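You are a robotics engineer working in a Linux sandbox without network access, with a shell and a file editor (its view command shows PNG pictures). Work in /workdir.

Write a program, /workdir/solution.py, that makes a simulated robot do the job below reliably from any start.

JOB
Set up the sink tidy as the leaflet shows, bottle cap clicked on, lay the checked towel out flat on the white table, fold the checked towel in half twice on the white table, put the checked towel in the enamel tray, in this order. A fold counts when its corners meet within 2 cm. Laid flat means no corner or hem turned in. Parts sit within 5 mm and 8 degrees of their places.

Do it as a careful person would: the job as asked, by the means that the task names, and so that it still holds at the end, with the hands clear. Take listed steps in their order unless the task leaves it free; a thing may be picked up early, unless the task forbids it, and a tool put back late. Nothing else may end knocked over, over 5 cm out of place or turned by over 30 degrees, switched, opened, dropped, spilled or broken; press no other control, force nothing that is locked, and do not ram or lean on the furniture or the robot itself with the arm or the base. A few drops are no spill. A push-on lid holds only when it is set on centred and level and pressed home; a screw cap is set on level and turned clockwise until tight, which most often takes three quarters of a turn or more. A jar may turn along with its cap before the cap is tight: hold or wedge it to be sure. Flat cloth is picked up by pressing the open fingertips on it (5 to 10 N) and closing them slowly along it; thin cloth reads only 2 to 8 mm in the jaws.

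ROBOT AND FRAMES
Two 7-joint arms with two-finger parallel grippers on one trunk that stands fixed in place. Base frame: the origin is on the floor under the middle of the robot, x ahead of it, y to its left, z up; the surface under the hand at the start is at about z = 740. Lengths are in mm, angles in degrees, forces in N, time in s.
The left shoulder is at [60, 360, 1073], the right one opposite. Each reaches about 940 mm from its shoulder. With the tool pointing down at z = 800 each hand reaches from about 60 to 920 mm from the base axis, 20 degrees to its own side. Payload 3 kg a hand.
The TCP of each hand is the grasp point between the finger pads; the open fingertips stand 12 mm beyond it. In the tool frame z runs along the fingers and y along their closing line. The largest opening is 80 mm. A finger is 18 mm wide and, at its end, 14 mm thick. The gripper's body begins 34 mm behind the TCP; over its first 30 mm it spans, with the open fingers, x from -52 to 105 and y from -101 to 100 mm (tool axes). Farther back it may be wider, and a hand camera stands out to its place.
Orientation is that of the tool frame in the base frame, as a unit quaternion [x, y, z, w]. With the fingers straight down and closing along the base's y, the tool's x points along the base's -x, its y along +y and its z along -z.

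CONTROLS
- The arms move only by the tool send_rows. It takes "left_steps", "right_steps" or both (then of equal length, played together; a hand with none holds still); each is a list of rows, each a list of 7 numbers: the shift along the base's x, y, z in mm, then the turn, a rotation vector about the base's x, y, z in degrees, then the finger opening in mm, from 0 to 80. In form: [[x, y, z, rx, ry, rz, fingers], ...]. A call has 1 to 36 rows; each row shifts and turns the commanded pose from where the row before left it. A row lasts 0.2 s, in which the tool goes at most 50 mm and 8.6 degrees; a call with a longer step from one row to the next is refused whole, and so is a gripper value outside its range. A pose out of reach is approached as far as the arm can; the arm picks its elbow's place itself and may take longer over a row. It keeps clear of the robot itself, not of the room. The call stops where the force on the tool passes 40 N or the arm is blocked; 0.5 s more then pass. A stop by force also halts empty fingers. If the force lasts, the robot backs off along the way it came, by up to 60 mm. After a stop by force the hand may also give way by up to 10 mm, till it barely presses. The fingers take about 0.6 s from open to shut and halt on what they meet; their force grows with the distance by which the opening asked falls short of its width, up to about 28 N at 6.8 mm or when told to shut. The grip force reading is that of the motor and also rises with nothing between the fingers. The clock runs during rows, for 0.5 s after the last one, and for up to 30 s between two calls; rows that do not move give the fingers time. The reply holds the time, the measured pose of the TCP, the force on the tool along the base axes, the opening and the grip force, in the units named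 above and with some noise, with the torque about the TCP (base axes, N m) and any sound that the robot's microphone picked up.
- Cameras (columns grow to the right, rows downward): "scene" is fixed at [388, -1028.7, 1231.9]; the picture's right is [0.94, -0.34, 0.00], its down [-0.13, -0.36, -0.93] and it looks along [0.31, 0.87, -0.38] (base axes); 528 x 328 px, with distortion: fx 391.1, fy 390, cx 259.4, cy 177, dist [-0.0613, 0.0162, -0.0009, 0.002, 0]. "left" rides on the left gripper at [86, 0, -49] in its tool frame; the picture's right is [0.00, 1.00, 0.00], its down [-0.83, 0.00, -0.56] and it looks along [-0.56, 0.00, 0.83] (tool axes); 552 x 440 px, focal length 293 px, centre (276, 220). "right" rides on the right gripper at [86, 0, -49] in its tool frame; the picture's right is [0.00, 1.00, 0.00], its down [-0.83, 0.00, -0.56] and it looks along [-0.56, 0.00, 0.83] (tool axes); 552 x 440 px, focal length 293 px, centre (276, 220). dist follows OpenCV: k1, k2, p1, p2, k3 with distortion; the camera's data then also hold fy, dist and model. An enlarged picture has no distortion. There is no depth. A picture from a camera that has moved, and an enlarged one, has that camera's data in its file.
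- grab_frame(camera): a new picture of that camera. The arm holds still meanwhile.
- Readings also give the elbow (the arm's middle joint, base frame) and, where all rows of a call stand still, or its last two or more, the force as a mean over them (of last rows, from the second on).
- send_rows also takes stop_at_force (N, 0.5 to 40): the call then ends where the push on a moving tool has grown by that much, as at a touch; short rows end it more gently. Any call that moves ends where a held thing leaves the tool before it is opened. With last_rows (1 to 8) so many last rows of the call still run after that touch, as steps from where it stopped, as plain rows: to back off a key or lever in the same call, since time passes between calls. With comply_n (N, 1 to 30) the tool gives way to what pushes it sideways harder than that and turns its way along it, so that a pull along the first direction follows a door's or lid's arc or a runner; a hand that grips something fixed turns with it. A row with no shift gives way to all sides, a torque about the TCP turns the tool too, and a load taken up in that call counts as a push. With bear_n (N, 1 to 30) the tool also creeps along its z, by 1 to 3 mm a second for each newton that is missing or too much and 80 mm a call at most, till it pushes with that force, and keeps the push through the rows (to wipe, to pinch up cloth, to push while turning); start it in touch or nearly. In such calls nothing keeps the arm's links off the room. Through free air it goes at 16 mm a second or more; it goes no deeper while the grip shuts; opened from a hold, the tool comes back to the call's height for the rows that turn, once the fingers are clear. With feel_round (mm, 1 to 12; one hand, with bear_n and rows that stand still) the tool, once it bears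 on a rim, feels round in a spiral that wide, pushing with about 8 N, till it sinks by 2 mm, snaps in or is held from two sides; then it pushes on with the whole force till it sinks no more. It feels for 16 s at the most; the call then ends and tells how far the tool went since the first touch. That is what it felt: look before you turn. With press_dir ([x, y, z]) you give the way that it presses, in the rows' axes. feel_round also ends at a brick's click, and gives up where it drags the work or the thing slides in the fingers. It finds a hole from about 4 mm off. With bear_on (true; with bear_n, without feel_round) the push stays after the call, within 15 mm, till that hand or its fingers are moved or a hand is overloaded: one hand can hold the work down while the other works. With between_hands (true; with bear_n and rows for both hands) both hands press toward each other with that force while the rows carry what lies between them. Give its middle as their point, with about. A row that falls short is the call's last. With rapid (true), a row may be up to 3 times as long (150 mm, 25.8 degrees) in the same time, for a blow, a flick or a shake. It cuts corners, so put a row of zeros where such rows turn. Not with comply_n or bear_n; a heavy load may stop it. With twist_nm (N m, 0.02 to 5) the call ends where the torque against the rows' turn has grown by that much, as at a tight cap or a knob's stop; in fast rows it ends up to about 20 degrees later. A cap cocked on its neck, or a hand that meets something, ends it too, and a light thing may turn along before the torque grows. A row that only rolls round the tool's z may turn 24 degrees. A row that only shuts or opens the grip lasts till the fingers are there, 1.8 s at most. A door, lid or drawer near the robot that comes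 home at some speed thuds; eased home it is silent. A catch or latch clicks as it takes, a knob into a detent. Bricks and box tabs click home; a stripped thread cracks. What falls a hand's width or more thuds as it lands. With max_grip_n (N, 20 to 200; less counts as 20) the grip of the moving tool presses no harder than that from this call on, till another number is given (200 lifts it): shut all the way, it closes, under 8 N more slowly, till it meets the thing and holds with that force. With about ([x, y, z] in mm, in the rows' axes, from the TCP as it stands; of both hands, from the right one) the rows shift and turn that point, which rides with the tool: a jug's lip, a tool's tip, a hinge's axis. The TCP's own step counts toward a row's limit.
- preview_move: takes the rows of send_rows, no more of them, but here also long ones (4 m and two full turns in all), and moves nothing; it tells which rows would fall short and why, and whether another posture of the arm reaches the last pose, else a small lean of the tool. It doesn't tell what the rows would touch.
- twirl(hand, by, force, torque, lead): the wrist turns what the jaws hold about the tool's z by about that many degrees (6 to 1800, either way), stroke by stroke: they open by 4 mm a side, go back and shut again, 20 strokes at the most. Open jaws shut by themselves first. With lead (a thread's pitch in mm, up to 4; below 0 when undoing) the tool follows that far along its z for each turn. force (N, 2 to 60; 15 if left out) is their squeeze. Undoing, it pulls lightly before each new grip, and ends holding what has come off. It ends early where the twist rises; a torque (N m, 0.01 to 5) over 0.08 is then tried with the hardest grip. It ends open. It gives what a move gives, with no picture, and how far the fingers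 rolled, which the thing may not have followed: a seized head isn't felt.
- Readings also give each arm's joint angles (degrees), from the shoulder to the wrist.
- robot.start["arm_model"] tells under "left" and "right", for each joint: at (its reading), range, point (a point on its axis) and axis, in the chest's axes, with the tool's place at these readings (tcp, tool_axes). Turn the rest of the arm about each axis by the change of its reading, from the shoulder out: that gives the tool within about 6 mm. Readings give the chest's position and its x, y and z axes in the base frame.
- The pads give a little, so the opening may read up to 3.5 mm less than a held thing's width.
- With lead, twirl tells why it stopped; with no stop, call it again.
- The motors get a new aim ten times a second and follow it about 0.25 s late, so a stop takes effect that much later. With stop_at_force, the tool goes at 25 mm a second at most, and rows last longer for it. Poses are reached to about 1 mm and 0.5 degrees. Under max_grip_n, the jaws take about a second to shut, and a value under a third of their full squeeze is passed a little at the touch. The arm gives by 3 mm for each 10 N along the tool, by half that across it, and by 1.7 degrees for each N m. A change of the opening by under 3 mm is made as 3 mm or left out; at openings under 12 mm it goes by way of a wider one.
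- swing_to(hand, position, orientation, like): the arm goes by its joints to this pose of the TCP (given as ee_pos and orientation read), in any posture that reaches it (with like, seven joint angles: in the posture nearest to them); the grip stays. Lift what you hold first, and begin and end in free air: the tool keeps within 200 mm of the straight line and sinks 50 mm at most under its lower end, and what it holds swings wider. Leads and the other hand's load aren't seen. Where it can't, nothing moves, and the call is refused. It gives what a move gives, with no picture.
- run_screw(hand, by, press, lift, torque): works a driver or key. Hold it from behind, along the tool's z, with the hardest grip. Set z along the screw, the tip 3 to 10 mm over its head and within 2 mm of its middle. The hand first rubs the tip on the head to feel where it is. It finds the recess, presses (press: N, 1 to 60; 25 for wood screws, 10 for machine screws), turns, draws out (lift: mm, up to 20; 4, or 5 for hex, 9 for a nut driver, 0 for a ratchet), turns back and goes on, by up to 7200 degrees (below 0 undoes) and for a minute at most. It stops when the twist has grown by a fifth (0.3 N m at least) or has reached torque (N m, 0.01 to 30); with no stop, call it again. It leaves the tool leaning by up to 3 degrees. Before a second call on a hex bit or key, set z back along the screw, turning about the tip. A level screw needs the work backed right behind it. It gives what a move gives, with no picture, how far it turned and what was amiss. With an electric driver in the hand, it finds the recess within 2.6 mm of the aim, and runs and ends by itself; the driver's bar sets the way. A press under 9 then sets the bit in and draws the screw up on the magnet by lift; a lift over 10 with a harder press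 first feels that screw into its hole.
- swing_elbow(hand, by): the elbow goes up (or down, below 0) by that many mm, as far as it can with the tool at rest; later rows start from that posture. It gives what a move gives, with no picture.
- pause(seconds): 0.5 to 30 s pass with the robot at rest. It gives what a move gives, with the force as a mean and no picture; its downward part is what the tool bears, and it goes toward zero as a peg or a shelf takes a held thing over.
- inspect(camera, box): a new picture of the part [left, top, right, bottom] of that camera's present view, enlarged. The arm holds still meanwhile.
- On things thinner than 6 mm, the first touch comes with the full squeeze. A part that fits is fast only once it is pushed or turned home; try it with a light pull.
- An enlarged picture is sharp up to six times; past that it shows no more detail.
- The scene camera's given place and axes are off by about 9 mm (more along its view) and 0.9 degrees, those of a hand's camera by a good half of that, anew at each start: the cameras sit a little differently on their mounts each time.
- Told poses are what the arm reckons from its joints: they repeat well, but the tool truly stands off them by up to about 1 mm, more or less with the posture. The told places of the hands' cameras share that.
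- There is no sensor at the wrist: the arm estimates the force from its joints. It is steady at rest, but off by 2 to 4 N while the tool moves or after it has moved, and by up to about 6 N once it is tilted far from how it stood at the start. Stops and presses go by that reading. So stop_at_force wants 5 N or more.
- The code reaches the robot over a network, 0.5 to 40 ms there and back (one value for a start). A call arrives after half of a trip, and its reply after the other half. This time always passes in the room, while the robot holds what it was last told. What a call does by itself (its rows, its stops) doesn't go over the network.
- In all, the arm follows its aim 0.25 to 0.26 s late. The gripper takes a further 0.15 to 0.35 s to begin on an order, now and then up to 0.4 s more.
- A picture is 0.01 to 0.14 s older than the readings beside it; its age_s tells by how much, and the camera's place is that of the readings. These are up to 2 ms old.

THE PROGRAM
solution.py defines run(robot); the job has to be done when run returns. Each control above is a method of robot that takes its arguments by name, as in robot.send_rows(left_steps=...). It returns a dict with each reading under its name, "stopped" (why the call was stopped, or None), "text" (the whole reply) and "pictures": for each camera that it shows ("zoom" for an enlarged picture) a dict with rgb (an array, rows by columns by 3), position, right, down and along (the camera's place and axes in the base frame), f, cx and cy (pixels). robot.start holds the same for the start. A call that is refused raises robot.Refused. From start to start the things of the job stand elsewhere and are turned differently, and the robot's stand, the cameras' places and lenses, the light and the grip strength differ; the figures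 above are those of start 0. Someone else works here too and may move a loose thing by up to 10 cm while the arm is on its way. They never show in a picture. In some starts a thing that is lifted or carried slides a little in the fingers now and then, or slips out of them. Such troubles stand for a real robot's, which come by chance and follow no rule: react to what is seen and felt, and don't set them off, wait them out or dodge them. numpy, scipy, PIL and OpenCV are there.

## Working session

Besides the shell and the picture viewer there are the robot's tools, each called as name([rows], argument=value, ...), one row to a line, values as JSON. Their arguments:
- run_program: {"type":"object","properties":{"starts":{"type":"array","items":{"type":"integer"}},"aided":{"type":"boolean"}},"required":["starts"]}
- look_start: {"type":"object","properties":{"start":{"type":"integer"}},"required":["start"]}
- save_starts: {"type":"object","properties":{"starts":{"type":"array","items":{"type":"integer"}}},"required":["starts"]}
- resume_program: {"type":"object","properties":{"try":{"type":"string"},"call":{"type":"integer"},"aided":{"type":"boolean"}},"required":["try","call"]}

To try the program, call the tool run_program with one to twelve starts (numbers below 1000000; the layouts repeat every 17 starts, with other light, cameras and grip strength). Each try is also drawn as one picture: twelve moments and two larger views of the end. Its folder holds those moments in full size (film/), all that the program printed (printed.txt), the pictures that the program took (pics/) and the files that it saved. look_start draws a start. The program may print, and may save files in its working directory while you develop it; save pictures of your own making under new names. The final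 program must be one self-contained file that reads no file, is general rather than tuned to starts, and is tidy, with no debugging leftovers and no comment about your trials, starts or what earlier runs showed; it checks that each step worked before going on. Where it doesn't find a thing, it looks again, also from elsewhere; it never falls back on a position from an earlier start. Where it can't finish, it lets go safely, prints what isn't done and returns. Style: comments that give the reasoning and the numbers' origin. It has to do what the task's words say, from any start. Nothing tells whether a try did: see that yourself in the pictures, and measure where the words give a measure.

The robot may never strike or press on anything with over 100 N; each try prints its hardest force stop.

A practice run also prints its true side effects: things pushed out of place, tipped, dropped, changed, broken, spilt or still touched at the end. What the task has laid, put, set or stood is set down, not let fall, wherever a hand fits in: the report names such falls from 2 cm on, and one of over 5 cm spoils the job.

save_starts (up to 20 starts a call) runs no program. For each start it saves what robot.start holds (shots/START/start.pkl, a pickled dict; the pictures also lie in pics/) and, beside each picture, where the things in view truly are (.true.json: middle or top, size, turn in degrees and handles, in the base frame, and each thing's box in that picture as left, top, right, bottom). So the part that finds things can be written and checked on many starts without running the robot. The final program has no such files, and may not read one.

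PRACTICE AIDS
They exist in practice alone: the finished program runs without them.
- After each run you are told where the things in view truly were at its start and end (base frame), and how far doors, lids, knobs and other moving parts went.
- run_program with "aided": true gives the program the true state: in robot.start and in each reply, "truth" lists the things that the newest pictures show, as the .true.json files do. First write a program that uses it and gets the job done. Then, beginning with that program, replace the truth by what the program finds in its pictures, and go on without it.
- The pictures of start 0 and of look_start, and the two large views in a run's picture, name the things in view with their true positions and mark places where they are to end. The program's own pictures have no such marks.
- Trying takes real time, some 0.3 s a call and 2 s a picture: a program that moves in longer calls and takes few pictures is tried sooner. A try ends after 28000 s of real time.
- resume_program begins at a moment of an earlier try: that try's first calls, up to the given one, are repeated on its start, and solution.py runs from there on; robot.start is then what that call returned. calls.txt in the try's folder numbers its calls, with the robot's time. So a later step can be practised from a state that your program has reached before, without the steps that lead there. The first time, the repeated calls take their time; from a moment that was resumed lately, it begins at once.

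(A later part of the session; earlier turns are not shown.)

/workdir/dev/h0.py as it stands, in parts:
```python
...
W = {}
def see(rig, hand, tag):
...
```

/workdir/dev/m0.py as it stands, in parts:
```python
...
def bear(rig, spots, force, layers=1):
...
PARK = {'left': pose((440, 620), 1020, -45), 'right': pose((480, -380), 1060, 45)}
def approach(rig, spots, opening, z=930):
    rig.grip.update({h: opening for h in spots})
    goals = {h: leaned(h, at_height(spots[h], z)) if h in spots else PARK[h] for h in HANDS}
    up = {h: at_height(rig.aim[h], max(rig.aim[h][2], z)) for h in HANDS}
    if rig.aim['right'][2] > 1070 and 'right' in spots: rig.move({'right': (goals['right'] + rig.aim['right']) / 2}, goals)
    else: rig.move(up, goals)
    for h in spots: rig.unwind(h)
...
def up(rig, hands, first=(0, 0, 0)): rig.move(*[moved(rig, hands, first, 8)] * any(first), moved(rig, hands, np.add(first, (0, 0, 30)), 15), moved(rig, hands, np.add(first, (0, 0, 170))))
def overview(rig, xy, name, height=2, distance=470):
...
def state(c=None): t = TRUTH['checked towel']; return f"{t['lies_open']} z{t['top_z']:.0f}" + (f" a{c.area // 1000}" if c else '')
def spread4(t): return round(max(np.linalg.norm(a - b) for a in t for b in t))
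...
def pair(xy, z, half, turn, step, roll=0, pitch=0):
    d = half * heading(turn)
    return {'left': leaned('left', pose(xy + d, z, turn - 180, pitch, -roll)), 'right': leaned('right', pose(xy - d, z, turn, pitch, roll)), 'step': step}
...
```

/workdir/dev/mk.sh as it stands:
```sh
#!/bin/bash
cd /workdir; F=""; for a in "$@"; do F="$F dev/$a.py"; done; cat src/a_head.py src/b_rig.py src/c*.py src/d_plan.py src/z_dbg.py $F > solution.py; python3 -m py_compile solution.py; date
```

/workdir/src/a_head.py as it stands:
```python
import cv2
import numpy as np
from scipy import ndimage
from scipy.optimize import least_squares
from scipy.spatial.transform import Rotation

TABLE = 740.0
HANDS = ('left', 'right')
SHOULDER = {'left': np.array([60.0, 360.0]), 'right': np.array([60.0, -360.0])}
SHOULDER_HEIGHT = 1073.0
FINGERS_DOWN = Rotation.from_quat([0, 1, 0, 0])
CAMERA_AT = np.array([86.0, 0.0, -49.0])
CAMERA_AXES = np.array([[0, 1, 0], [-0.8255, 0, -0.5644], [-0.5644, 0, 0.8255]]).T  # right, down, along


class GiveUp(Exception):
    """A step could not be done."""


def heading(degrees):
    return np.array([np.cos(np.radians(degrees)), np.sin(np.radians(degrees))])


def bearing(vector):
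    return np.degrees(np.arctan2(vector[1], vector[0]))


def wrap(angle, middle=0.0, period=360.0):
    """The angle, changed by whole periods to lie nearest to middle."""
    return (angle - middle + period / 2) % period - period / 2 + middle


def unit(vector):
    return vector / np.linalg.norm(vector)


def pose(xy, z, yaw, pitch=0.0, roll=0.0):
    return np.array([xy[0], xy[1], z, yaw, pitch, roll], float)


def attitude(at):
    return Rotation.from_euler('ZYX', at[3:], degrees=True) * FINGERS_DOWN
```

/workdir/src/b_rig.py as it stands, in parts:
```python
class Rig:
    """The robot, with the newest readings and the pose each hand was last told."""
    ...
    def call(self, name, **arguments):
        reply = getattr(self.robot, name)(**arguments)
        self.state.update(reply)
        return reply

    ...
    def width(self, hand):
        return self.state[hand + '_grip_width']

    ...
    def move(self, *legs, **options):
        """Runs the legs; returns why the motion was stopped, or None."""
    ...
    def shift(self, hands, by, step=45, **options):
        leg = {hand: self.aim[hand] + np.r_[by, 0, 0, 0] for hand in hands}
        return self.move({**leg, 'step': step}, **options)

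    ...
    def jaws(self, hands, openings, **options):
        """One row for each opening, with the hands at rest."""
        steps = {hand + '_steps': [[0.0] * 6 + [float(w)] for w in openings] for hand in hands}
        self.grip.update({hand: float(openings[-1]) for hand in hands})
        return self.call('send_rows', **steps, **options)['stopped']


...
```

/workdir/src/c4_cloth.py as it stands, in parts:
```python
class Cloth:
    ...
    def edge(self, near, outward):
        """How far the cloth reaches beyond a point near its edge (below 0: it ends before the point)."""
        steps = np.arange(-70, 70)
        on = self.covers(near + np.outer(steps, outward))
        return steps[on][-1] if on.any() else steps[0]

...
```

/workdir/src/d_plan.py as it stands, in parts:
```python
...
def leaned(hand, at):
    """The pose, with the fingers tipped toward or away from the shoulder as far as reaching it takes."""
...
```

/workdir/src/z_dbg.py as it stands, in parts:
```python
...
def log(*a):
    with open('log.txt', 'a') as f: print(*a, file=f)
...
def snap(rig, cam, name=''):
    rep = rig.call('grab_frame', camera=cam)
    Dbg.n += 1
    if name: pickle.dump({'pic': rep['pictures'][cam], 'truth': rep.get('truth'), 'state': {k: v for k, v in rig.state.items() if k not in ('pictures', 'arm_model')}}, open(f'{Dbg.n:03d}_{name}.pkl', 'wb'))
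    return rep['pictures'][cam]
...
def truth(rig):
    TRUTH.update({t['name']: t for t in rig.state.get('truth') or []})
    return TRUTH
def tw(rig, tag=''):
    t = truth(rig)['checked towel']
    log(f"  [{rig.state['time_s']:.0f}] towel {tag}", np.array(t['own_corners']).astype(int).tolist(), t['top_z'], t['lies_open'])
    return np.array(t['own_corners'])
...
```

```bash
cd /workdir; ls runs/032_start7; sed -n 100,125p runs/032_start7/calls.txt | cut -c1-160; cat runs/032_start7/printed.txt | cut -c1-400; tail -30 runs/032_start7/log.txt | cut -c1-220
```

```text
010_pleated.pkl
011_held.pkl
012_opened.pkl
013_opened.pkl
014_pass.pkl
015_near.pkl
016_far.pkl
017_fold1.pkl
018_pinch2.pkl
019_hang2.pkl
020_fold2.pkl
022_pinned.pkl
023_closing.pkl
024_shut.pkl
025_regrip.pkl
026_hang3.pkl
027_loaded.pkl
calls.txt
film
film.png
log.txt
pics
printed.txt
solution.py
100 191.6 s send_rows
101 197.8 s send_rows
102 198.8 s send_rows
103 200.3 s send_rows
104 201.7 s send_rows
105 202.8 s send_rows
106 204.3 s send_rows
107 206.3 s send_rows
108 209.8 s send_rows
109 209.8 s grab_frame
110 216.0 s send_rows
111 220.7 s send_rows
112 222.4 s send_rows
113 223.9 s send_rows
114 224.8 s send_rows
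115 225.7 s send_rows
116 226.6 s send_rows
117 227.5 s send_rows
118 228.4 s send_rows
119 233.5 s send_rows
120 234.6 s send_rows
121 234.6 s grab_frame
122 239.1 s send_rows
123 244.4 s send_rows
124 244.4 s grab_frame
125 252.2 s send_rows
C pass 0.97 z756 a160 n126 [518, 353, 484, 352]; near 156 0.91 z747 a154 n124 [514, 311, 508, 329]; far 1.0 z744 a179 n140 [513, 354, 516, 352]; 
FOLD1 [-2  5] [3 6] 0.52 z757 a90 n71
hang2 [[28, 11], [12, 1], [-26, -7], [-13, -6]] FOLD2 80 (0, 0) 61 [[26, 12], [16, 7], [-27, -18], [-15, -1]] 0.28 z760 a47 n38
regrip (60, 76, 0, 10) 4.6 hang3 [[26, 13], [6, 4], [-22, -8], [-10, -10]] LOADED 52 [[23, 8], [10, 6], [-23, -17], [-11, 3]] 0.28 z776 a48 n40
   tray [569. 613. 740. -77.   0.   0.] [568.         612.48065131] -77.0
  [44] towel pleated [[400, -35, 741], [715, -116, 741], [758, 95, 746], [442, 183, 741]] 780.0 0.39
   cloth 68338 74 True [354. 229.] -17 [[400.0, -36.0], [714.0, -117.0], [757.0, 91.0], [439.0, 185.0]]
   bear [[4.5, 5.5], [6.7, 7.0]] [np.float64(750.7), np.float64(751.9)] [[0.05, 0.04, 0.1], [0.11, -0.01, -0.18]]
   held corner [1.9, 2.4]
   stretch 240 [0.3, 1.0, 1.5, 3.1, 7.3]
  [103] towel pass [[454, -82, 741], [807, -69, 741], [819, 415, 741], [468, 436, 741]] 756.0 0.97
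   cloth 160619 126 False [328. 517.] 0 [[456.0, -83.0], [779.0, -73.0], [778.0, 424.0], [471.0, 430.0]]
   bear [[1.2, 5.6], [3.9, 5.4]] [np.float64(753.8), np.float64(755.4)] [[0.15, -0.11, 0.03], [0.0, -0.07, -0.05]]
  [131] towel near [[345, -80, 688], [651, -79, 741], [664, 429, 741], [337, 434, 705]] 747.0 0.91
   cloth 154620 124 True [314. 522.] 0 [[353.0, -82.0], [649.0, -81.0], [661.0, 423.0], [351.0, 430.0]]
   bear [[3.3, 4.1], [5.6, 4.0]] [np.float64(753.2), np.float64(752.8)] [[0.14, 0.04, 0.07], [-0.08, -0.11, -0.06]]
  [167] towel far [[389, -78, 741], [743, -82, 741], [756, 434, 741], [404, 435, 741]] 744.0 1.0
   cloth 179594 140 True [362. 524.] -2 [[391.0, -80.0], [741.0, -84.0], [753.0, 429.0], [407.0, 429.0]]
   bear [[7.2, 6.4], [9.2, 8.8]] [np.float64(751.9), np.float64(750.9)] [[-0.07, 0.06, 0.03], [-0.02, 0.13, 0.08]]
   held middle1 [2.4, 2.4]
  [210] towel fold1 [[424, -95, 743], [422, -90, 741], [418, 428, 741], [415, 422, 742]] 757.0 0.52
   cloth 90197 71 True [187. 530.] 1 [[428.0, -98.0], [597.0, -83.0], [589.0, 434.0], [420.0, 422.0]]
   edges (np.int64(18), np.int64(-1))
   bear [[13.7, 13.5], [13.7, 13.7]] [np.float64(753.2), np.float64(755.9)] [[-0.18, -0.16, 0.19], [-0.11, -0.09, 0.13]]
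   held middle2 [3.2, 3.5]
  [244] towel hang2 [[329, -56, 785], [319, -40, 779], [311, -2, 758], [312, -15, 780]] 1033.0 0.06
  [269] towel fold2 [[428, -57, 741], [423, -47, 743], [398, -4, 741], [415, -16, 742]] 760.0 0.28
   cloth 47060 38 True [267. 216.] 0 [[430.0, -56.0], [663.0, -45.0], [653.0, 124.0], [423.0, 159.0]]
   MOVED tray [569. 613. 740. -77.   0.   0.] [567. 337. 740. -77.   0.   0.] 
   tray [567. 337. 740. -77.   0.   0.] [568. 336.] -77.0
   bear [[9.4], [11.6]] [np.float64(748.8)] [[0.04, 0.05, 0.27]]
  [318] towel hang3 [[420, 194, 842], [407, 212, 839], [389, 236, 821], [390, 224, 846]] 1067.0 0.06
   MOVED tray [567. 337. 740. -77.   0.   0.] [573. 338. 740. -77.   0.   0.] loaded
  [334] towel loaded [[513, 212, 745], [508, 224, 747], [479, 251, 746], [501, 244, 748]] 776.0 0.28
```

```bash
cd /workdir; cat > dev/o1.py <<'EOF'
def shut(rig, hands, wide, way, step=6, lead=1):
    n = int(np.ceil(wide / step))
    steps = [[*map(float, wide / 2 / n * way * (k <= n)), 0, 0, 0, 0, float(np.clip(wide * (1 - (k - lead) / n), 0, wide))] for k in range(1, n + lead + 4)]
    rig.call('send_rows', **{h + '_steps': steps for h in hands}, max_grip_n=200)
    for h in hands: rig.aim[h][:2] += wide / 2 * way; rig.grip[h] = 0
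def unshut(rig, hands, wide, way, step=8, lead=1):
    n = int(np.ceil(wide / step))
    steps = [[*map(float, wide / 2 / n * way * (lead < k <= n + lead)), 0, 0, 0, 0, float(min(wide, 4 + wide * k / n))] for k in range(1, n + lead + 3)]
    rig.call('send_rows', **{h + '_steps': steps for h in hands})
    for h in hands: rig.aim[h][:2] += wide / 2 * way; rig.grip[h] = wide
def T(rig, tag, cam='right'): snap(rig, cam, tag); truth(rig); t = tw(rig, tag); print(tag, t.round().astype(int).tolist(), rig.width('left'), rig.width('right')); return t
def fold2(rig, t, y0, V):
    t = t[:, :2].astype(float); d, wide = V['d'], V['wide']
    v = unit(t[2] + t[3] - t[0] - t[1]); u = np.array([v[1], -v[0]]); a = bearing(u); half = V['span'] / 2
    r = max(t[0] @ u, t[1] @ u) * u + max(t[0] @ v, t[1] @ v) * v
    m = r + (V['inset'] + half) * u
    G = pair(m + (d - wide / 2) * v, 752, half, a, 0, 0, V['pitch']); del G['step']
    approach(rig, G, wide, 880); z = bear(rig, G, V['force'], 2); snap(rig, 'right', 'open')
    shut(rig, HANDS, wide, v); T(rig, 'shut')
    x = m[0]; duo = lambda y, z, step, turn=0: pair(np.array([x, y]), z, half, turn, step, 0, V['pitch'])
    L = 513 - d; y1 = y0 + 20
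    rig.move(duo(m[1] + d + 10, 800, 15, a), duo(y1 + 60, 1000, 25), duo(y1, 752 + L + 15, 25)); t = T(rig, 'hang')
    rig.move(duo(y1 + 40, 752 + L - 10, 12), duo(y1 + 100, 752 + L - 60, 16), duo(y1 + 260, 752 + L - 240, 20)); t = T(rig, 'half'); snap(rig, 'left', 'halffar')
    low = t[2:, :2]; end = low[:, 1].mean() + d - V['more']; x = low[:, 0].max() + V['inset'] + half; fold = low[:, 1].mean() + 256
    R = fold - end
    rig.move(*[duo(fold - R * np.sin(k), 768 + 0.92 * R * np.cos(k), 18) for k in np.linspace(0.15, np.pi / 2 - 0.1, 10)]); T(rig, 'over'); snap(rig, 'left', 'overfar')
    rig.move(duo(end, 752 + V['gap'], 8)); T(rig, 'placed')
    unshut(rig, HANDS, V['open'], np.array([0., -1])); T(rig, 'opened')
    rig.shift(HANDS, (0, 0, 150)); t = T(rig, 'done'); print('FOLD2', spread4(t), state())
V = dict(d=61, wide=46, force=12, inset=12, span=150, pitch=-13, more=0, gap=12, open=64)
def run(robot):
    rig = Rig(robot); truth(rig); t = tw(rig)
    fold2(rig, t, -60, V)
EOF
dev/mk.sh h0 m0 o1
```

```text
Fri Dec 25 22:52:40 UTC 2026
```

resume_program(try="032_start7", call=109, aided=true)

```text
start 7: the program ran to its end; ended at 255 s after 24 calls; force stops 0; side effects: none; picture: runs/040_start7/film.png
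truly, at the start (base frame, mm): sink tidy middle [502.0, -379.0, 756.0], turned -31.0 degrees; dish sponge middle [674.0, -426.0, 769.0], turned 11.0 degrees; brush cup middle [532.0, -203.0, 773.0], turned -119.0 degrees; pot brush middle [433.0, -514.0, 790.0], turned 130.0 degrees; soap bottle middle [699.0, -209.0, 797.0], turned -104.0 degrees; bottle cap middle [743.0, -335.0, 753.0], turned -171.0 degrees; checked towel middle [579.0, 33.0, 753.0], its own corners [[400.0, -35.0, 741.0], [715.0, -116.0, 741.0], [758.0, 95.0, 746.0], [443.0, 183.0, 741.0]], 39% lying open; white table top [725.0, 20.0, 740.0], turned 90.0 degrees; towel tray top [568.0, 336.0, 744.0], turned -77.0 degrees; enamel tray middle [568.0, 336.0, 754.0], turned -77.0 degrees
truly, at the end (base frame, mm): sink tidy middle [502.0, -379.0, 756.0], turned -31.0 degrees; dish sponge middle [674.0, -426.0, 769.0], turned 11.0 degrees; brush cup middle [532.0, -203.0, 773.0], turned -119.0 degrees; pot brush middle [433.0, -514.0, 790.0], turned 130.0 degrees; soap bottle middle [699.0, -209.0, 797.0], turned -104.0 degrees; bottle cap middle [743.0, -335.0, 753.0], turned -171.0 degrees; checked towel middle [599.0, 51.0, 754.0], its own corners [[553.0, -24.0, 744.0], [632.0, -19.0, 741.0], [519.0, -93.0, 752.0], [431.0, 5.0, 741.0]], 30% lying open; white table top [725.0, 20.0, 740.0], turned 90.0 degrees; towel tray top [569.0, 613.0, 744.0], turned -77.0 degrees; sink tidy leaflet middle [948.0, -327.0, 873.0], turned -97.0 degrees
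shut [[426, -49, 741], [423, -47, 740], [419, 426, 741], [416, 419, 742]] 6.2 4.6
hang [[427, -53, 1175], [589, -63, 1093], [519, -114, 741], [417, -28, 750]] 5.7 2.7
half [[427, 206, 922], [588, 171, 844], [548, -116, 750], [436, -53, 741]] 5.7 2.7
over [[554, -30, 744], [637, -29, 741], [536, -110, 744], [427, 1, 741]] 5.7 2.7
placed [[553, -20, 744], [633, -18, 741], [524, -95, 757], [429, 0, 741]] 5.7 3.0
opened [[553, -24, 744], [631, -19, 741], [518, -93, 752], [431, 5, 741]] 63.7 63.7
done [[553, -24, 744], [632, -19, 741], [519, -93, 752], [431, 5, 741]] 63.7 63.7
FOLD2 202 0.3 z786
```

```bash
cd /workdir; cat runs/040_start7/log.txt | cut -c1-200; cat dev/pk.py; python3 dev/pk.py 4 0.8 'runs/040_start7/*.pkl'
```

```text
  [210] towel  [[424, -95, 743], [422, -90, 741], [418, 428, 741], [415, 422, 742]] 757.0 0.52
   bear 4 [[7.6, 11.6], [10.2, 11.3]] [750.4, 752.7]
  [232] towel shut [[426, -49, 741], [423, -47, 740], [419, 426, 741], [416, 419, 742]] 758.0 0.49
  [238] towel hang [[427, -53, 1175], [589, -63, 1093], [519, -114, 741], [417, -28, 750]] 1220.0 0.08
  [243] towel half [[427, 206, 922], [588, 171, 844], [548, -116, 750], [436, -53, 741]] 965.0 0.33
  [249] towel over [[554, -30, 744], [637, -29, 741], [536, -110, 744], [427, 1, 741]] 788.0 0.3
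  [250] towel placed [[553, -20, 744], [633, -18, 741], [524, -95, 757], [429, 0, 741]] 786.0 0.29
  [253] towel opened [[553, -24, 744], [631, -19, 741], [518, -93, 752], [431, 5, 741]] 787.0 0.3
  [255] towel done [[553, -24, 744], [632, -19, 741], [519, -93, 752], [431, 5, 741]] 786.0 0.3
import sys,glob,pickle,cv2,numpy as np,os
# usage: pk.py cols scale glob...
cols=int(sys.argv[1]); sc=float(sys.argv[2]); ims=[]
for g in sys.argv[3:]:
  for f in sorted(glob.glob(g)):
    im=pickle.load(open(f,'rb'))['pic']['rgb'][:,:,::-1] if f.endswith('pkl') else cv2.imread(f)
    c=np.zeros((440,552,3),np.uint8); h,w=min(440,im.shape[0]),min(552,im.shape[1]); c[:h,:w]=im[:h,:w]
    c=cv2.resize(c,None,fx=sc,fy=sc,interpolation=cv2.INTER_AREA if sc<1 else cv2.INTER_CUBIC)
    cv2.putText(c,f.split('/')[1][4:]+' '+os.path.basename(f)[:-4],(5,14),0,0.45,(0,255,255),1); ims.append(c)
while len(ims)%cols: ims.append(ims[0]*0)
cv2.imwrite('tmp/a.png',np.vstack([np.hstack(ims[i:i+cols]) for i in range(0,len(ims),cols)]))
```

View /workdir/tmp/a.png

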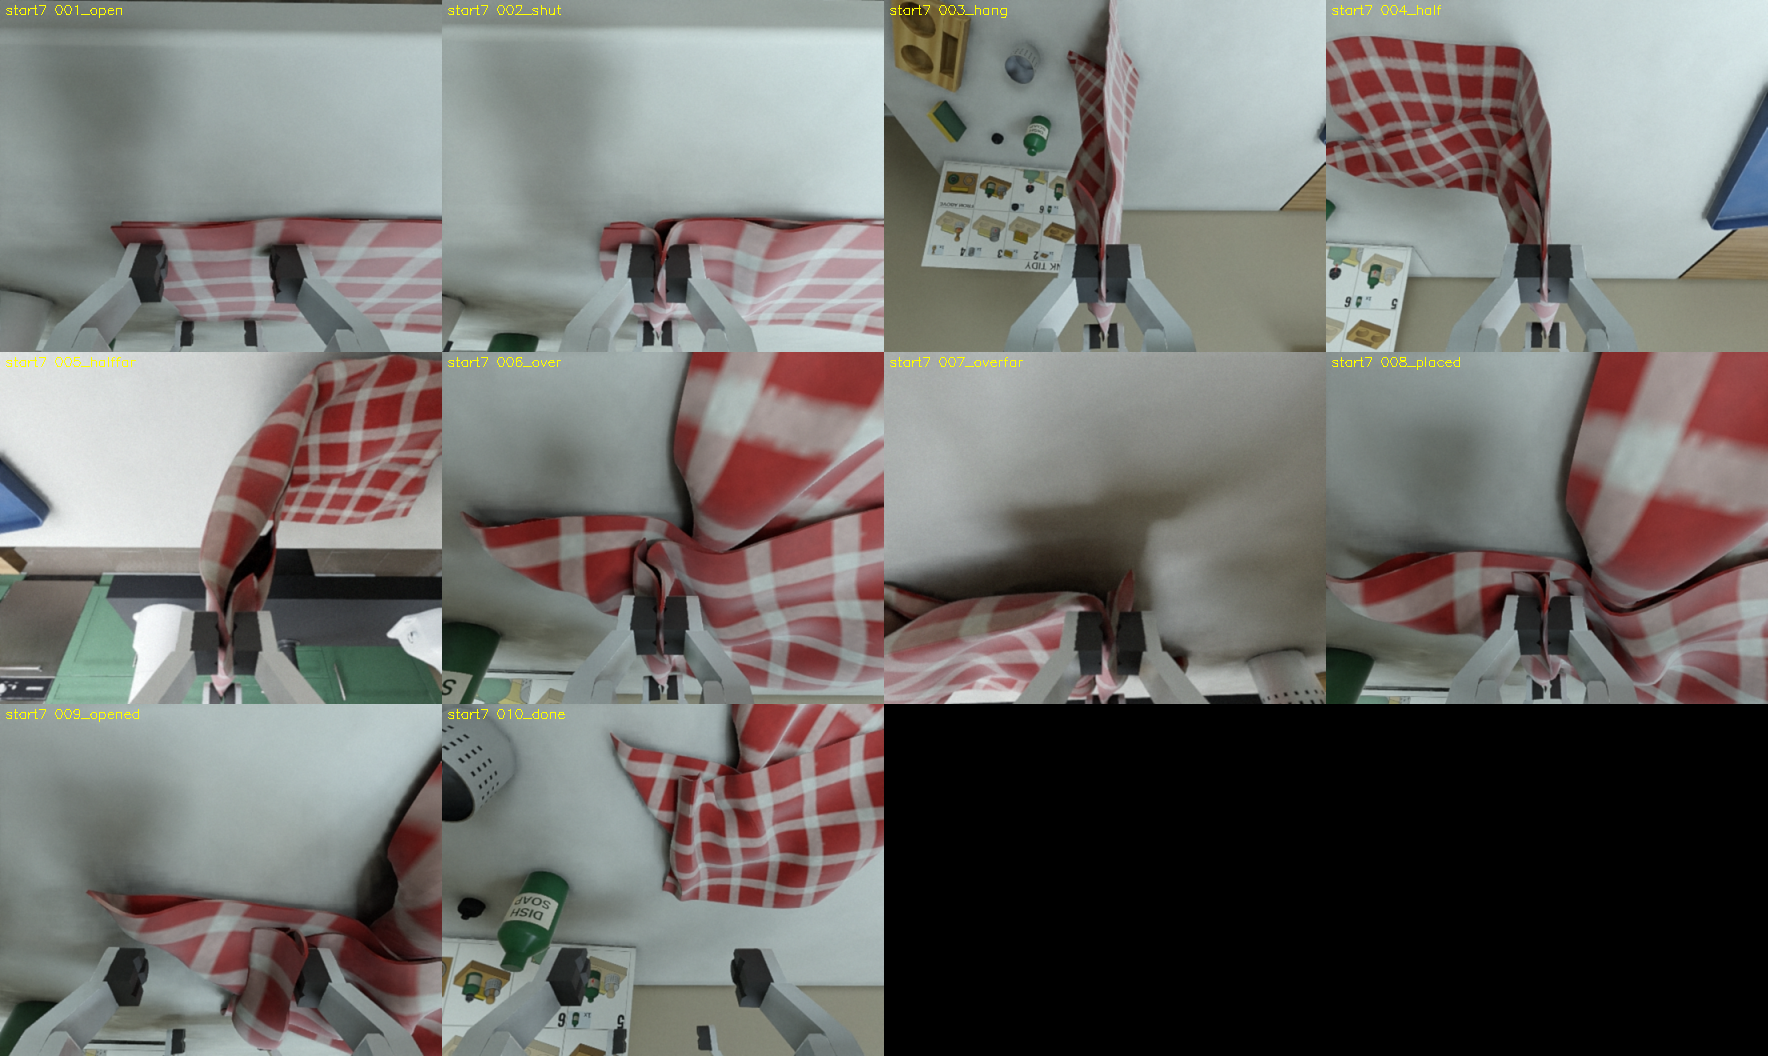

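```bash
cd /workdir; python3 - <<'EOF'
s=open('dev/o1.py').read()
s=s.replace("V = dict(d=61, wide=46, force=12, inset=12, span=150, pitch=-13, more=0, gap=12, open=64)","V = dict(d=80, wide=66, force=13, inset=13, span=150, pitch=-13, more=0, gap=16, open=80)")
s=s.replace("t = T(rig, 'hang')\n","t = T(rig, 'hang')\n    if abs(t[0, 2] - t[1, 2]) > 30: return\n")
open('dev/o1.py','w').write(s)
EOF
dev/mk.sh h0 m0 o1
```

```text
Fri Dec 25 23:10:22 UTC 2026
```

resume_program(try="032_start7", call=109, aided=true)

```text
start 7: the program ran to its end; ended at 238 s after 12 calls; force stops 0; side effects: red towel is still touched; picture: runs/041_start7/film.png
truly, at the start (base frame, mm): sink tidy middle [502.0, -379.0, 756.0], turned -31.0 degrees; dish sponge middle [674.0, -426.0, 769.0], turned 11.0 degrees; brush cup middle [532.0, -203.0, 773.0], turned -119.0 degrees; pot brush middle [433.0, -514.0, 790.0], turned 130.0 degrees; soap bottle middle [699.0, -209.0, 797.0], turned -104.0 degrees; bottle cap middle [743.0, -335.0, 753.0], turned -171.0 degrees; checked towel middle [579.0, 33.0, 753.0], its own corners [[400.0, -35.0, 741.0], [715.0, -116.0, 741.0], [758.0, 95.0, 746.0], [443.0, 183.0, 741.0]], 39% lying open; white table top [725.0, 20.0, 740.0], turned 90.0 degrees; towel tray top [568.0, 336.0, 744.0], turned -77.0 degrees; enamel tray middle [568.0, 336.0, 754.0], turned -77.0 degrees
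truly, at the end (base frame, mm): sink tidy middle [502.0, -379.0, 756.0], turned -31.0 degrees; dish sponge middle [674.0, -426.0, 769.0], turned 11.0 degrees; brush cup middle [532.0, -203.0, 773.0], turned -119.0 degrees; pot brush middle [433.0, -514.0, 790.0], turned 130.0 degrees; soap bottle middle [699.0, -209.0, 797.0], turned -104.0 degrees; bottle cap middle [743.0, -335.0, 753.0], turned -171.0 degrees; checked towel middle [504.0, -34.0, 989.0], its own corners [[421.0, -55.0, 1187.0], [426.0, -48.0, 1153.0], [428.0, -53.0, 741.0], [420.0, -47.0, 748.0]], 6% lying open; white table top [725.0, 20.0, 740.0], turned 90.0 degrees; towel tray top [569.0, 613.0, 744.0], turned -77.0 degrees
shut [[424, -26, 742], [423, -37, 741], [420, 424, 741], [418, 418, 742]] 7.3 3.8
hang [[421, -55, 1187], [426, -48, 1153], [428, -53, 741], [420, -48, 748]] 3.5 3.8
```

```bash
cd /workdir; grep -v towel runs/041_start7/log.txt | cut -c1-200; python3 dev/pk.py 4 0.8 'runs/041_start7/*.pkl'
```

```text
   bear 4 [[6.9, 9.4], [11.7, 9.3]] [749.4, 754.3]
```

View /workdir/tmp/a.png

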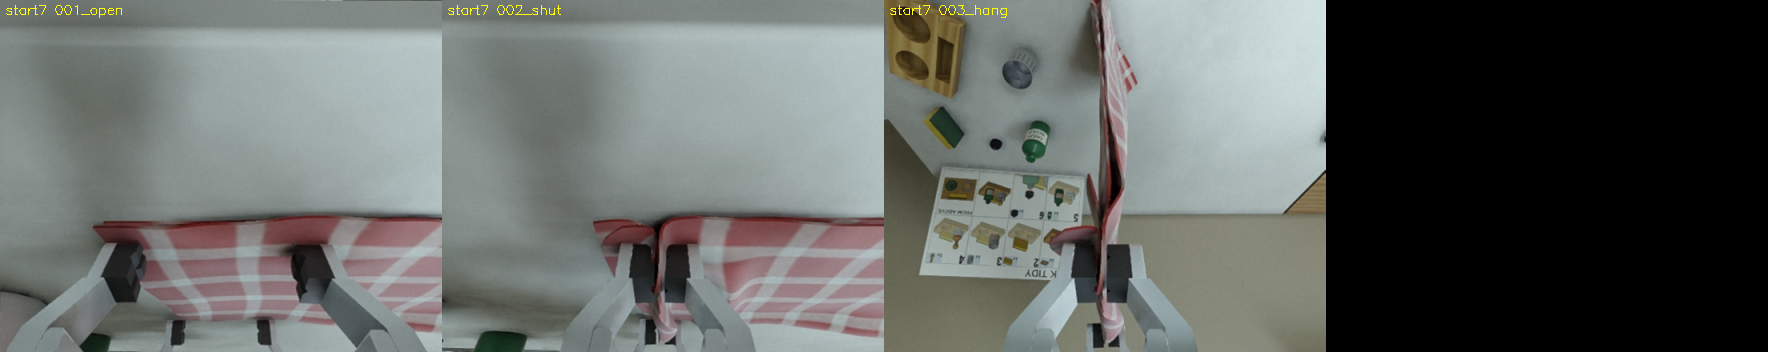

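```bash
cd /workdir; python3 - <<'EOF'
s=open('dev/o1.py').read()
s=s.replace("if abs(t[0, 2] - t[1, 2]) > 30: return","if abs(t[0, 0] - t[1, 0]) > 50: return")
s=s.replace("L = 513 - d;","L = 513 - d + 20;")
open('dev/o1.py','w').write(s)
EOF
dev/mk.sh h0 m0 o1
```

```text
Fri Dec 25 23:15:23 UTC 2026
```

resume_program(try="032_start7", call=109, aided=true)

```text
start 7: the program ran to its end; ended at 256 s after 25 calls; force stops 0; side effects: none; picture: runs/042_start7/film.png
truly, at the start (base frame, mm): sink tidy middle [502.0, -379.0, 756.0], turned -31.0 degrees; dish sponge middle [674.0, -426.0, 769.0], turned 11.0 degrees; brush cup middle [532.0, -203.0, 773.0], turned -119.0 degrees; pot brush middle [433.0, -514.0, 790.0], turned 130.0 degrees; soap bottle middle [699.0, -209.0, 797.0], turned -104.0 degrees; bottle cap middle [743.0, -335.0, 753.0], turned -171.0 degrees; checked towel middle [579.0, 33.0, 753.0], its own corners [[400.0, -35.0, 741.0], [715.0, -116.0, 741.0], [758.0, 95.0, 746.0], [443.0, 183.0, 741.0]], 39% lying open; white table top [725.0, 20.0, 740.0], turned 90.0 degrees; towel tray top [568.0, 336.0, 744.0], turned -77.0 degrees; enamel tray middle [568.0, 336.0, 754.0], turned -77.0 degrees
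truly, at the end (base frame, mm): sink tidy middle [502.0, -379.0, 756.0], turned -31.0 degrees; dish sponge middle [674.0, -426.0, 769.0], turned 11.0 degrees; brush cup middle [532.0, -203.0, 773.0], turned -119.0 degrees; pot brush middle [433.0, -514.0, 790.0], turned 130.0 degrees; soap bottle middle [699.0, -209.0, 797.0], turned -104.0 degrees; bottle cap middle [743.0, -335.0, 753.0], turned -171.0 degrees; checked towel middle [509.0, 106.0, 746.0], its own corners [[439.0, 13.0, 745.0], [452.0, 45.0, 743.0], [433.0, -30.0, 741.0], [410.0, 2.0, 742.0]], 27% lying open; white table top [725.0, 20.0, 740.0], turned 90.0 degrees
shut [[426, -27, 741], [424, -36, 741], [420, 424, 741], [418, 417, 742]] 7.0 5.1
hang [[423, -55, 1204], [425, -52, 1175], [419, -53, 751], [395, -53, 770]] 3.5 4.6
half [[423, 206, 953], [427, 216, 918], [433, -30, 741], [410, 2, 742]] 3.5 4.6
over [[432, 53, 772], [437, 57, 744], [433, -30, 741], [410, 2, 742]] 3.5 4.6
placed [[432, 51, 755], [449, 47, 743], [433, -30, 741], [410, 2, 742]] 3.5 4.6
opened [[436, 32, 744], [451, 46, 743], [433, -30, 741], [410, 2, 742]] 79.7 79.9
done [[439, 13, 745], [452, 45, 743], [433, -30, 741], [410, 2, 742]] 79.7 79.9
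FOLD2 77 0.27 z768
```

```bash
cd /workdir; grep -v towel runs/042_start7/log.txt | cut -c1-200; python3 dev/pk.py 4 0.8 'runs/042_start7/*.pkl'
```

```text
   bear 5 [[9.8, 15.8], [11.8, 12.4]] [755.6, 752.9]
```

View /workdir/tmp/a.png

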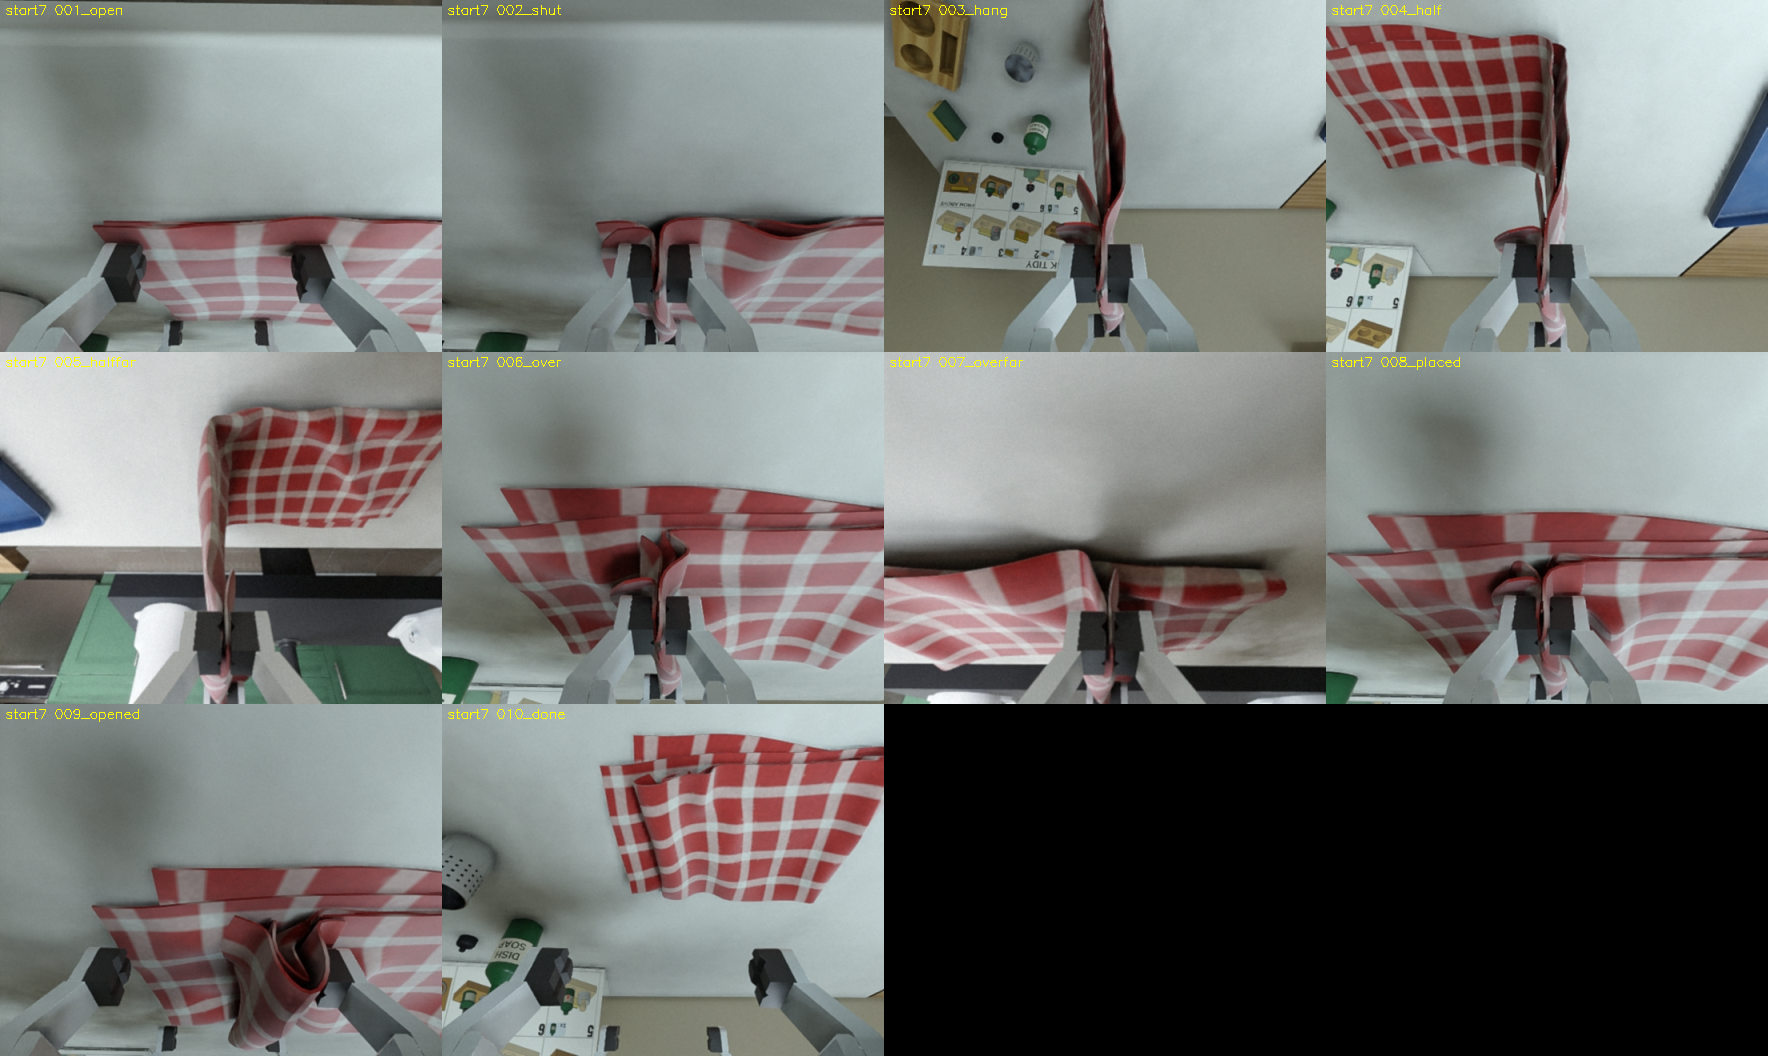

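```bash
cd /workdir; for r in 030 032 034; do for d in runs/${r}_start*; do echo "== $d"; grep -E "FOLD|regrip|LOADED" $d/printed.txt | cut -c1-330; done; done 2>/dev/null | grep -v "^== " | cut -c1-300; for r in 035 036 037 038 039; do echo == $r; cat runs/${r}_start12/printed.txt | cut -c1-260; done
```

```text
FOLD1 [-2  7] [5 4] 0.51 z755 a90 n70
hang2 [[1, 18], [-26, 22], [7, -16], [19, -25]] FOLD2 -10 95 [[-10, 2], [-50, 0], [18, -12], [44, 10]] 0.27 z771 a45 n40
FOLD1 [ 0 -1] [-31  -3] 0.53 z759 a92 n79
hang2 [[11, 36], [-19, -7], [8, -13], [-1, -17]] FOLD2 0 76 [[30, 13], [-34, -29], [8, 4], [-3, 12]] 0.28 z775 a48 n38
FOLD1 [-2  8] [3 7] 0.52 z756 a90 n72
hang2 [[10, 6], [-28, 21], [10, -12], [9, -14]] FOLD2 -3 52 [[8, 2], [-32, -16], [12, 6], [13, 10]] 0.27 z776 a46 n36
regrip (35, 56, -1, 8) 3.9 hang3 [[30, -13], [-31, 30], [1, -8], [0, -9]] LOADED 77 [[33, 2], [-41, -19], [4, 1], [4, 15]] 0.28 z778 a50 n40
FOLD1 [  0 -10] [-15  32] 0.5 z769 a89 n70
hang2 [[10, 3], [-8, 14], [15, -4], [-17, -13]] FOLD2 -6 87 [[6, 58], [-24, -13], [16, -16], [2, -28]] 0.29 z777 a52 n47
FOLD1 [ 0 -5] [-31  -5] 0.53 z758 a93 n77
hang2 [[20, 40], [8, 25], [-5, -29], [-22, -35]] FOLD2 0 74 [[33, 28], [17, -3], [-19, -17], [-32, -7]] 0.29 z776 a50 n44
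FOLD1 [-2  9] [3 9] 0.52 z756 a89 n71
hang2 [[-13, 14], [-7, 6], [11, -12], [10, -10]] FOLD2 -3 53 [[-39, 8], [13, -2], [12, -8], [13, 1]] 0.25 z777 a43 n33
regrip (60, 76, 0, 10) 5.1 hang3 [[-5, 32], [6, -7], [0, -12], [-2, -13]] LOADED 25 [[-2, 14], [7, -2], [-2, -10], [-2, -1]] 0.26 z773 a45 n38
FOLD1 [ 0 -3] [-33  -6] 0.54 z759 a93 n79
hang2 [[-14, 15], [-12, -6], [18, 11], [9, -21]] FOLD2 -10 74 [[-18, -4], [-26, -17], [40, 19], [4, 2]] 0.3 z769 a49 n42
FOLD1 [-2  7] [5 7] 0.52 z756 a90 n68
hang2 [[54, 10], [-38, 7], [-40, -14], [24, -3]] FOLD2 80 (0, 0) 110 [[57, 20], [-44, -23], [-42, -13], [28, 15]] 0.29 z776 a50 n39
FOLD1 [-2  5] [3 7] 0.53 z757 a90 n72
hang2 [[5, 15], [1, 8], [-8, -12], [1, -10]] FOLD2 80 (0, 0) 29 [[5, 12], [-3, 4], [-5, -15], [2, 0]] 0.27 z765 a46 n40
regrip (60, 76, 0, 10) 6.3 hang3 [[15, 5], [-40, 17], [5, -3], [20, -19]] LOADED 71 [[16, -6], [-43, 0], [2, -10], [26, 16]] 0.24 z783 a40 n34
FOLD1 [-3  6] [3 8] 0.52 z756 a90 n70
hang2 [[15, 10], [-4, 2], [-4, -4], [-7, -8]] FOLD2 60 (0, 0) 24 [[14, 4], [-6, -9], [-5, -3], [-2, 8]] 0.26 z772 a44 n31
regrip (60, 76, 0, 10) 7.6 hang3 [[-5, 22], [3, 9], [2, -15], [0, -15]] LOADED 34 [[20, 13], [-4, -11], [-6, -9], [-9, 8]] 0.27 z778 a47 n33
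FOLD1 [-3  3] [ 10 -25] 0.52 z757 a90 n70
hang2 [[15, 17], [-4, 5], [-6, -12], [-5, -11]] FOLD2 60 (0, 0) 40 [[13, 18], [-7, 2], [-7, 1], [2, -20]] 0.27 z772 a47 n40
regrip (60, 76, 0, 10) 3.2 hang3 [[5, 20], [-6, -1], [-6, -14], [8, -6]] LOADED 34 [[6, 18], [-7, 3], [-8, -5], [9, -16]] 0.28 z780 a46 n40
FOLD1 [-4  7] [4 8] 0.53 z757 a90 n72
hang2 [[36, 14], [-22, 25], [-43, -27], [29, -11]] FOLD2 60 (0, 0) 89 [[19, 3], [-27, 44], [-35, -44], [43, -2]] 0.28 z778 a45 n39
FOLD1 [-2  5] [3 6] 0.52 z757 a90 n71
hang2 [[28, 11], [12, 1], [-26, -7], [-13, -6]] FOLD2 80 (0, 0) 61 [[26, 12], [16, 7], [-27, -18], [-15, -1]] 0.28 z760 a47 n38
regrip (60, 76, 0, 10) 4.6 hang3 [[26, 13], [6, 4], [-22, -8], [-10, -10]] LOADED 52 [[23, 8], [10, 6], [-23, -17], [-11, 3]] 0.28 z776 a48 n40
FOLD1 (-5.5, 5.5) 50 [-4 10] [1 5] 0.51 z757
w 3.0 3.9 hang2 [ 16  -6 -14   2] [ 0. 19. 26. 19.] FOLD2 20 80 0 56 [[14, -18], [-6, 4], [-10, 33], [2, -20]] 0.26 z773 a43
regrip 2 (55, 76, -1, 9) [4.2, 7.8] 60 carried 54 LOADED 54 [[14, -25], [-9, 15], [-14, 21], [9, -12]] 0.28 z771 a48
FOLD1 (-5.5, 5.5) 50 [-5 -9] [-32 -11] 0.53 z756
w 3.4 3.4 hang2 [  2  12 -15   2] [36.  0. 37. 28.] FOLD2 45 80 -8 73 [[-8, 0], [36, -16], [-22, 28], [-7, -12]] 0.28 z768 a49
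== 035
w 2.1 1.6 [[412, -87, 741], [416, 256, 741], [415, 239, 744], [436, -67, 752]]
w 2.1 1.6 [[536, 30, 741], [414, 254, 741], [415, 237, 743], [419, 231, 763]]
[[539, 25, 741], [413, 254, 741], [415, 237, 743], [413, 256, 751]]
FOLD2 263 [[539, 25, 741], [413, 254, 741], [415, 237, 743], [413, 256, 751]] 0.28 z784
== 036
0 before [[430, -99, 741], [403, -89, 741]] shut 2.4 [[433, -59, 743], [411, -75, 743]] up 2.4 [[431, -47, 777], [402, -83, 741]] other [-1  0]
1 before [[429, -78, 743], [401, -83, 741]] shut 2.4 [[429, -38, 743], [406, -50, 741]] up 2.4 [[428, -25, 780], [400, -49, 741]] other [0 0]
2 before [[418, -64, 741], [398, -49, 741]] shut 2.3 [[419, -40, 741], [404, -18, 741]] up 1.9 [[412, -41, 770], [402, -8, 774]] other [1 0]
3 before [[405, -42, 743], [388, -27, 741]] shut 0.0 [[406, -20, 743], [387, -25, 741]] up 0.0 [[405, -37, 741], [384, -29, 741]] other [0 0]
4 before [[425, 267, 743], [425, 282, 741]] shut 2.2 [[434, 245, 742], [423, 272, 741]] up 2.2 [[434, 230, 776], [428, 280, 741]] other [-1 -1]
== 037
w 1.6 3.3 [[409, -50, 745], [415, 263, 741], [416, 248, 743], [430, -56, 741]]
w 1.6 3.2 [[394, 199, 756], [416, 273, 741], [418, 258, 748], [416, 192, 748]]
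[[401, 185, 757], [417, 273, 741], [419, 258, 747], [424, 177, 749]]
FOLD2 48 [[396, 250, 765], [417, 273, 741], [419, 259, 743], [418, 237, 772]] 0.24 z776
== 038
w 1.5 0.0 [[408, -77, 741], [421, 262, 741], [422, 245, 744], [433, -77, 742]]
w 1.5 0.0 [[413, -90, 741], [421, 262, 741], [422, 245, 744], [444, -99, 741]]
[[413, -90, 741], [421, 262, 741], [422, 245, 744], [444, -100, 741]]
FOLD2 363 [[413, -90, 741], [421, 262, 741], [422, 245, 744], [444, -100, 741]] 0.5 z764
== 039
w 2.1 5.0 [[415, -55, 745], [415, 261, 741], [417, 246, 743], [431, -56, 741]]
w 2.1 4.8 [[401, 191, 754], [415, 260, 741], [418, 245, 744], [418, 189, 750]]
[[400, 188, 765], [415, 260, 741], [418, 246, 743], [424, 181, 748]]
FOLD2 45 [[391, 236, 768], [401, 251, 741], [410, 239, 743], [417, 220, 769]] 0.24 z774
```

```bash
cd /workdir; cat > dev/o2.py <<'EOF'
def shut(rig, hands, wide, way, step=6, lead=1):
    n = int(np.ceil(wide / step))
    steps = [[*map(float, wide / 2 / n * way * (k <= n)), 0, 0, 0, 0, float(np.clip(wide * (1 - (k - lead) / n), 0, wide))] for k in range(1, n + lead + 4)]
    rig.call('send_rows', **{h + '_steps': steps for h in hands}, max_grip_n=200)
    for h in hands: rig.aim[h][:2] += wide / 2 * way; rig.grip[h] = 0
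def T(rig, tag, cam='left'):
    snap(rig, cam, tag); truth(rig); t = tw(rig, tag); print(tag, (t - [*t[1, :2], 740]).round().astype(int).tolist(), t[1, :2].round(), rig.width('left'), rig.width('right')); return t
def carry(rig, t, V):
    t = t[:, :2].astype(float); d, wide = V['d'], V['wide']; h = 'left'
    r, l = (t[0] + t[1]) / 2, (t[2] + t[3]) / 2; v = unit(l - r); u = np.array([v[1], -v[0]]); a = bearing(u); L = (l - r) @ v
    at = lambda s, z, step: {h: leaned(h, pose(r + V['mid'] * u + s * v, z, a)), 'step': step}
    G = {h: at(L - d + wide / 2, 752, 0)[h]}
    approach(rig, G, wide, 880); bear(rig, G, V['force'], 2)
    shut(rig, [h], wide, -v); T(rig, 'shut')
    R = (L - 2 * d + V['more']) / 2
    rig.move(*[at(L - d - R + R * np.cos(k), 752 + V['gap'] * k / np.pi + V['arc'] * R * np.sin(k), 22) for k in np.linspace(0, np.pi, 25)[1:]]); T(rig, 'placed')
    rig.jaws([h], [50] * 2); up(rig, [h]); T(rig, 'carried')
    return r, u, v, r + (L / 2 - V['more'] / 2 - 3) * v
def shake_out(rig, r, u, v, f, V):
    half = V['span'] / 2; a = bearing(u); inner, wide, force = V['tube']; L = (f - r) @ v
    duo = lambda s, z, step: pair(r + (V['inset'] + half) * u + s * v, z, half, a, step, 0, V['pitch'])
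    G = duo(L - inner + wide / 2, 752, 0); del G['step']
    approach(rig, G, wide, 880); bear(rig, G, force, 4); snap(rig, 'right', 'tubeopen')
    shut(rig, HANDS, wide, -v); T(rig, 'tube', 'right')
    R = L - inner + 20
    rig.move(*[duo(L - inner - R + R * np.cos(k), 755 + 1.12 * R * np.sin(k), 22) for k in np.linspace(0, np.pi / 2 - 0.15, 10)[1:]], duo(20, 752 + L + 15, 15)); T(rig, 'hang', 'right')
    rig.move(duo(70, 752 + L - 30, 14), duo(L - 30, 800, 18), duo(L - inner + 40, 768, 10)); T(rig, 'laid', 'right')
    rig.jaws(HANDS, [30] * 2); up(rig, HANDS, (*(30 * v), 4)); t = T(rig, 'fold2', 'right'); print('FOLD2', spread4(t), state())
    return t
def load(rig, t, u, v, V):
    h = 'left'; r = t[:, :2].mean(0); a = bearing(u); inner, wide, force = V['tube2']
    c, _ = overview(rig, r + 88 * u + 128 * v, 'folded', 8, 380); L = 250 + c.edge(r + 88 * u + 250 * v, v)
    rig.move({'right': PARK['right'], h: pose((480, 560), 1060, 0, 10)}); see(rig, h, ''); home = W['tray'].copy(); print('L', L, home)
    goal = np.r_[r + 88 * u + (L + 30 + 158) * v, TABLE, a - 180, 0, 0]
    slide(rig, goal, np.r_[goal[:2] + 60 * v, goal[2:]]); tray = W['tray']
    at = lambda xy, z, step: {h: leaned(h, pose(xy, z, a)), 'step': step}
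    p = r + 88 * u + (L - inner) * v; G = {h: at(p + wide / 2 * v, 752, 0)[h]}
    approach(rig, G, wide, 880); bear(rig, G, force, 4); shut(rig, [h], wide, -v); T(rig, 'tube2')
    end = tray[:2] + (L / 2 - inner + 8) * v
    rig.move(at(p + 5 * v, 790, 10), at(p + 25 * v, V['high'], 10), at(end - 60 * v, V['high'], 16), at(end, 776, 10)); T(rig, 'dragged')
    rig.jaws([h], [30] * 2); up(rig, [h], (*(12 * v), 4)); t = T(rig, 'loaded'); print('LOADED', spread4(t), state(), (t[:, :2].mean(0) - tray[:2]).round())
def slide(rig, to, via=None):
    t = W['tray']; h = 'left'; rig.grip[h] = 24; grip = lambda t, z: pose(t[:2] + 116 * heading(t[3]), z, t[3] + 90)
    t[3] = wrap(t[3], -135)
    approach(rig, {h: grip(t, 900)}, 24, 900)
    rig.move({h: grip(t, 800)}, {h: grip(t, 766), 'step': 17})
    rig.jaws([h], [0]); rig.move(*[{h: grip(g, 766), 'step': 22} for g in (via, to) if g is not None])
    rig.jaws([h], [24]); rig.shift([h], (0, 0, 160)); see(rig, h, ''); log('   tray', W['tray'], to)
V = dict(d=90, wide=70, force=13, mid=84, more=8, gap=16, arc=0.92, inset=14, span=146, pitch=-14, tube=(40, 60, 8), tube2=(40, 60, 8), high=812)
EOF
cat > dev/o2r.py <<'EOF'
def run(robot):
    rig = Rig(robot); truth(rig); t = tw(rig)
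    r, u, v, f = carry(rig, t, V)
    t = shake_out(rig, r, u, v, f, V)
    if spread4(t) < 50: load(rig, t, u, v, V)
EOF
dev/mk.sh h0 m0 o2 o2r
```

```text
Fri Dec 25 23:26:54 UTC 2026
```

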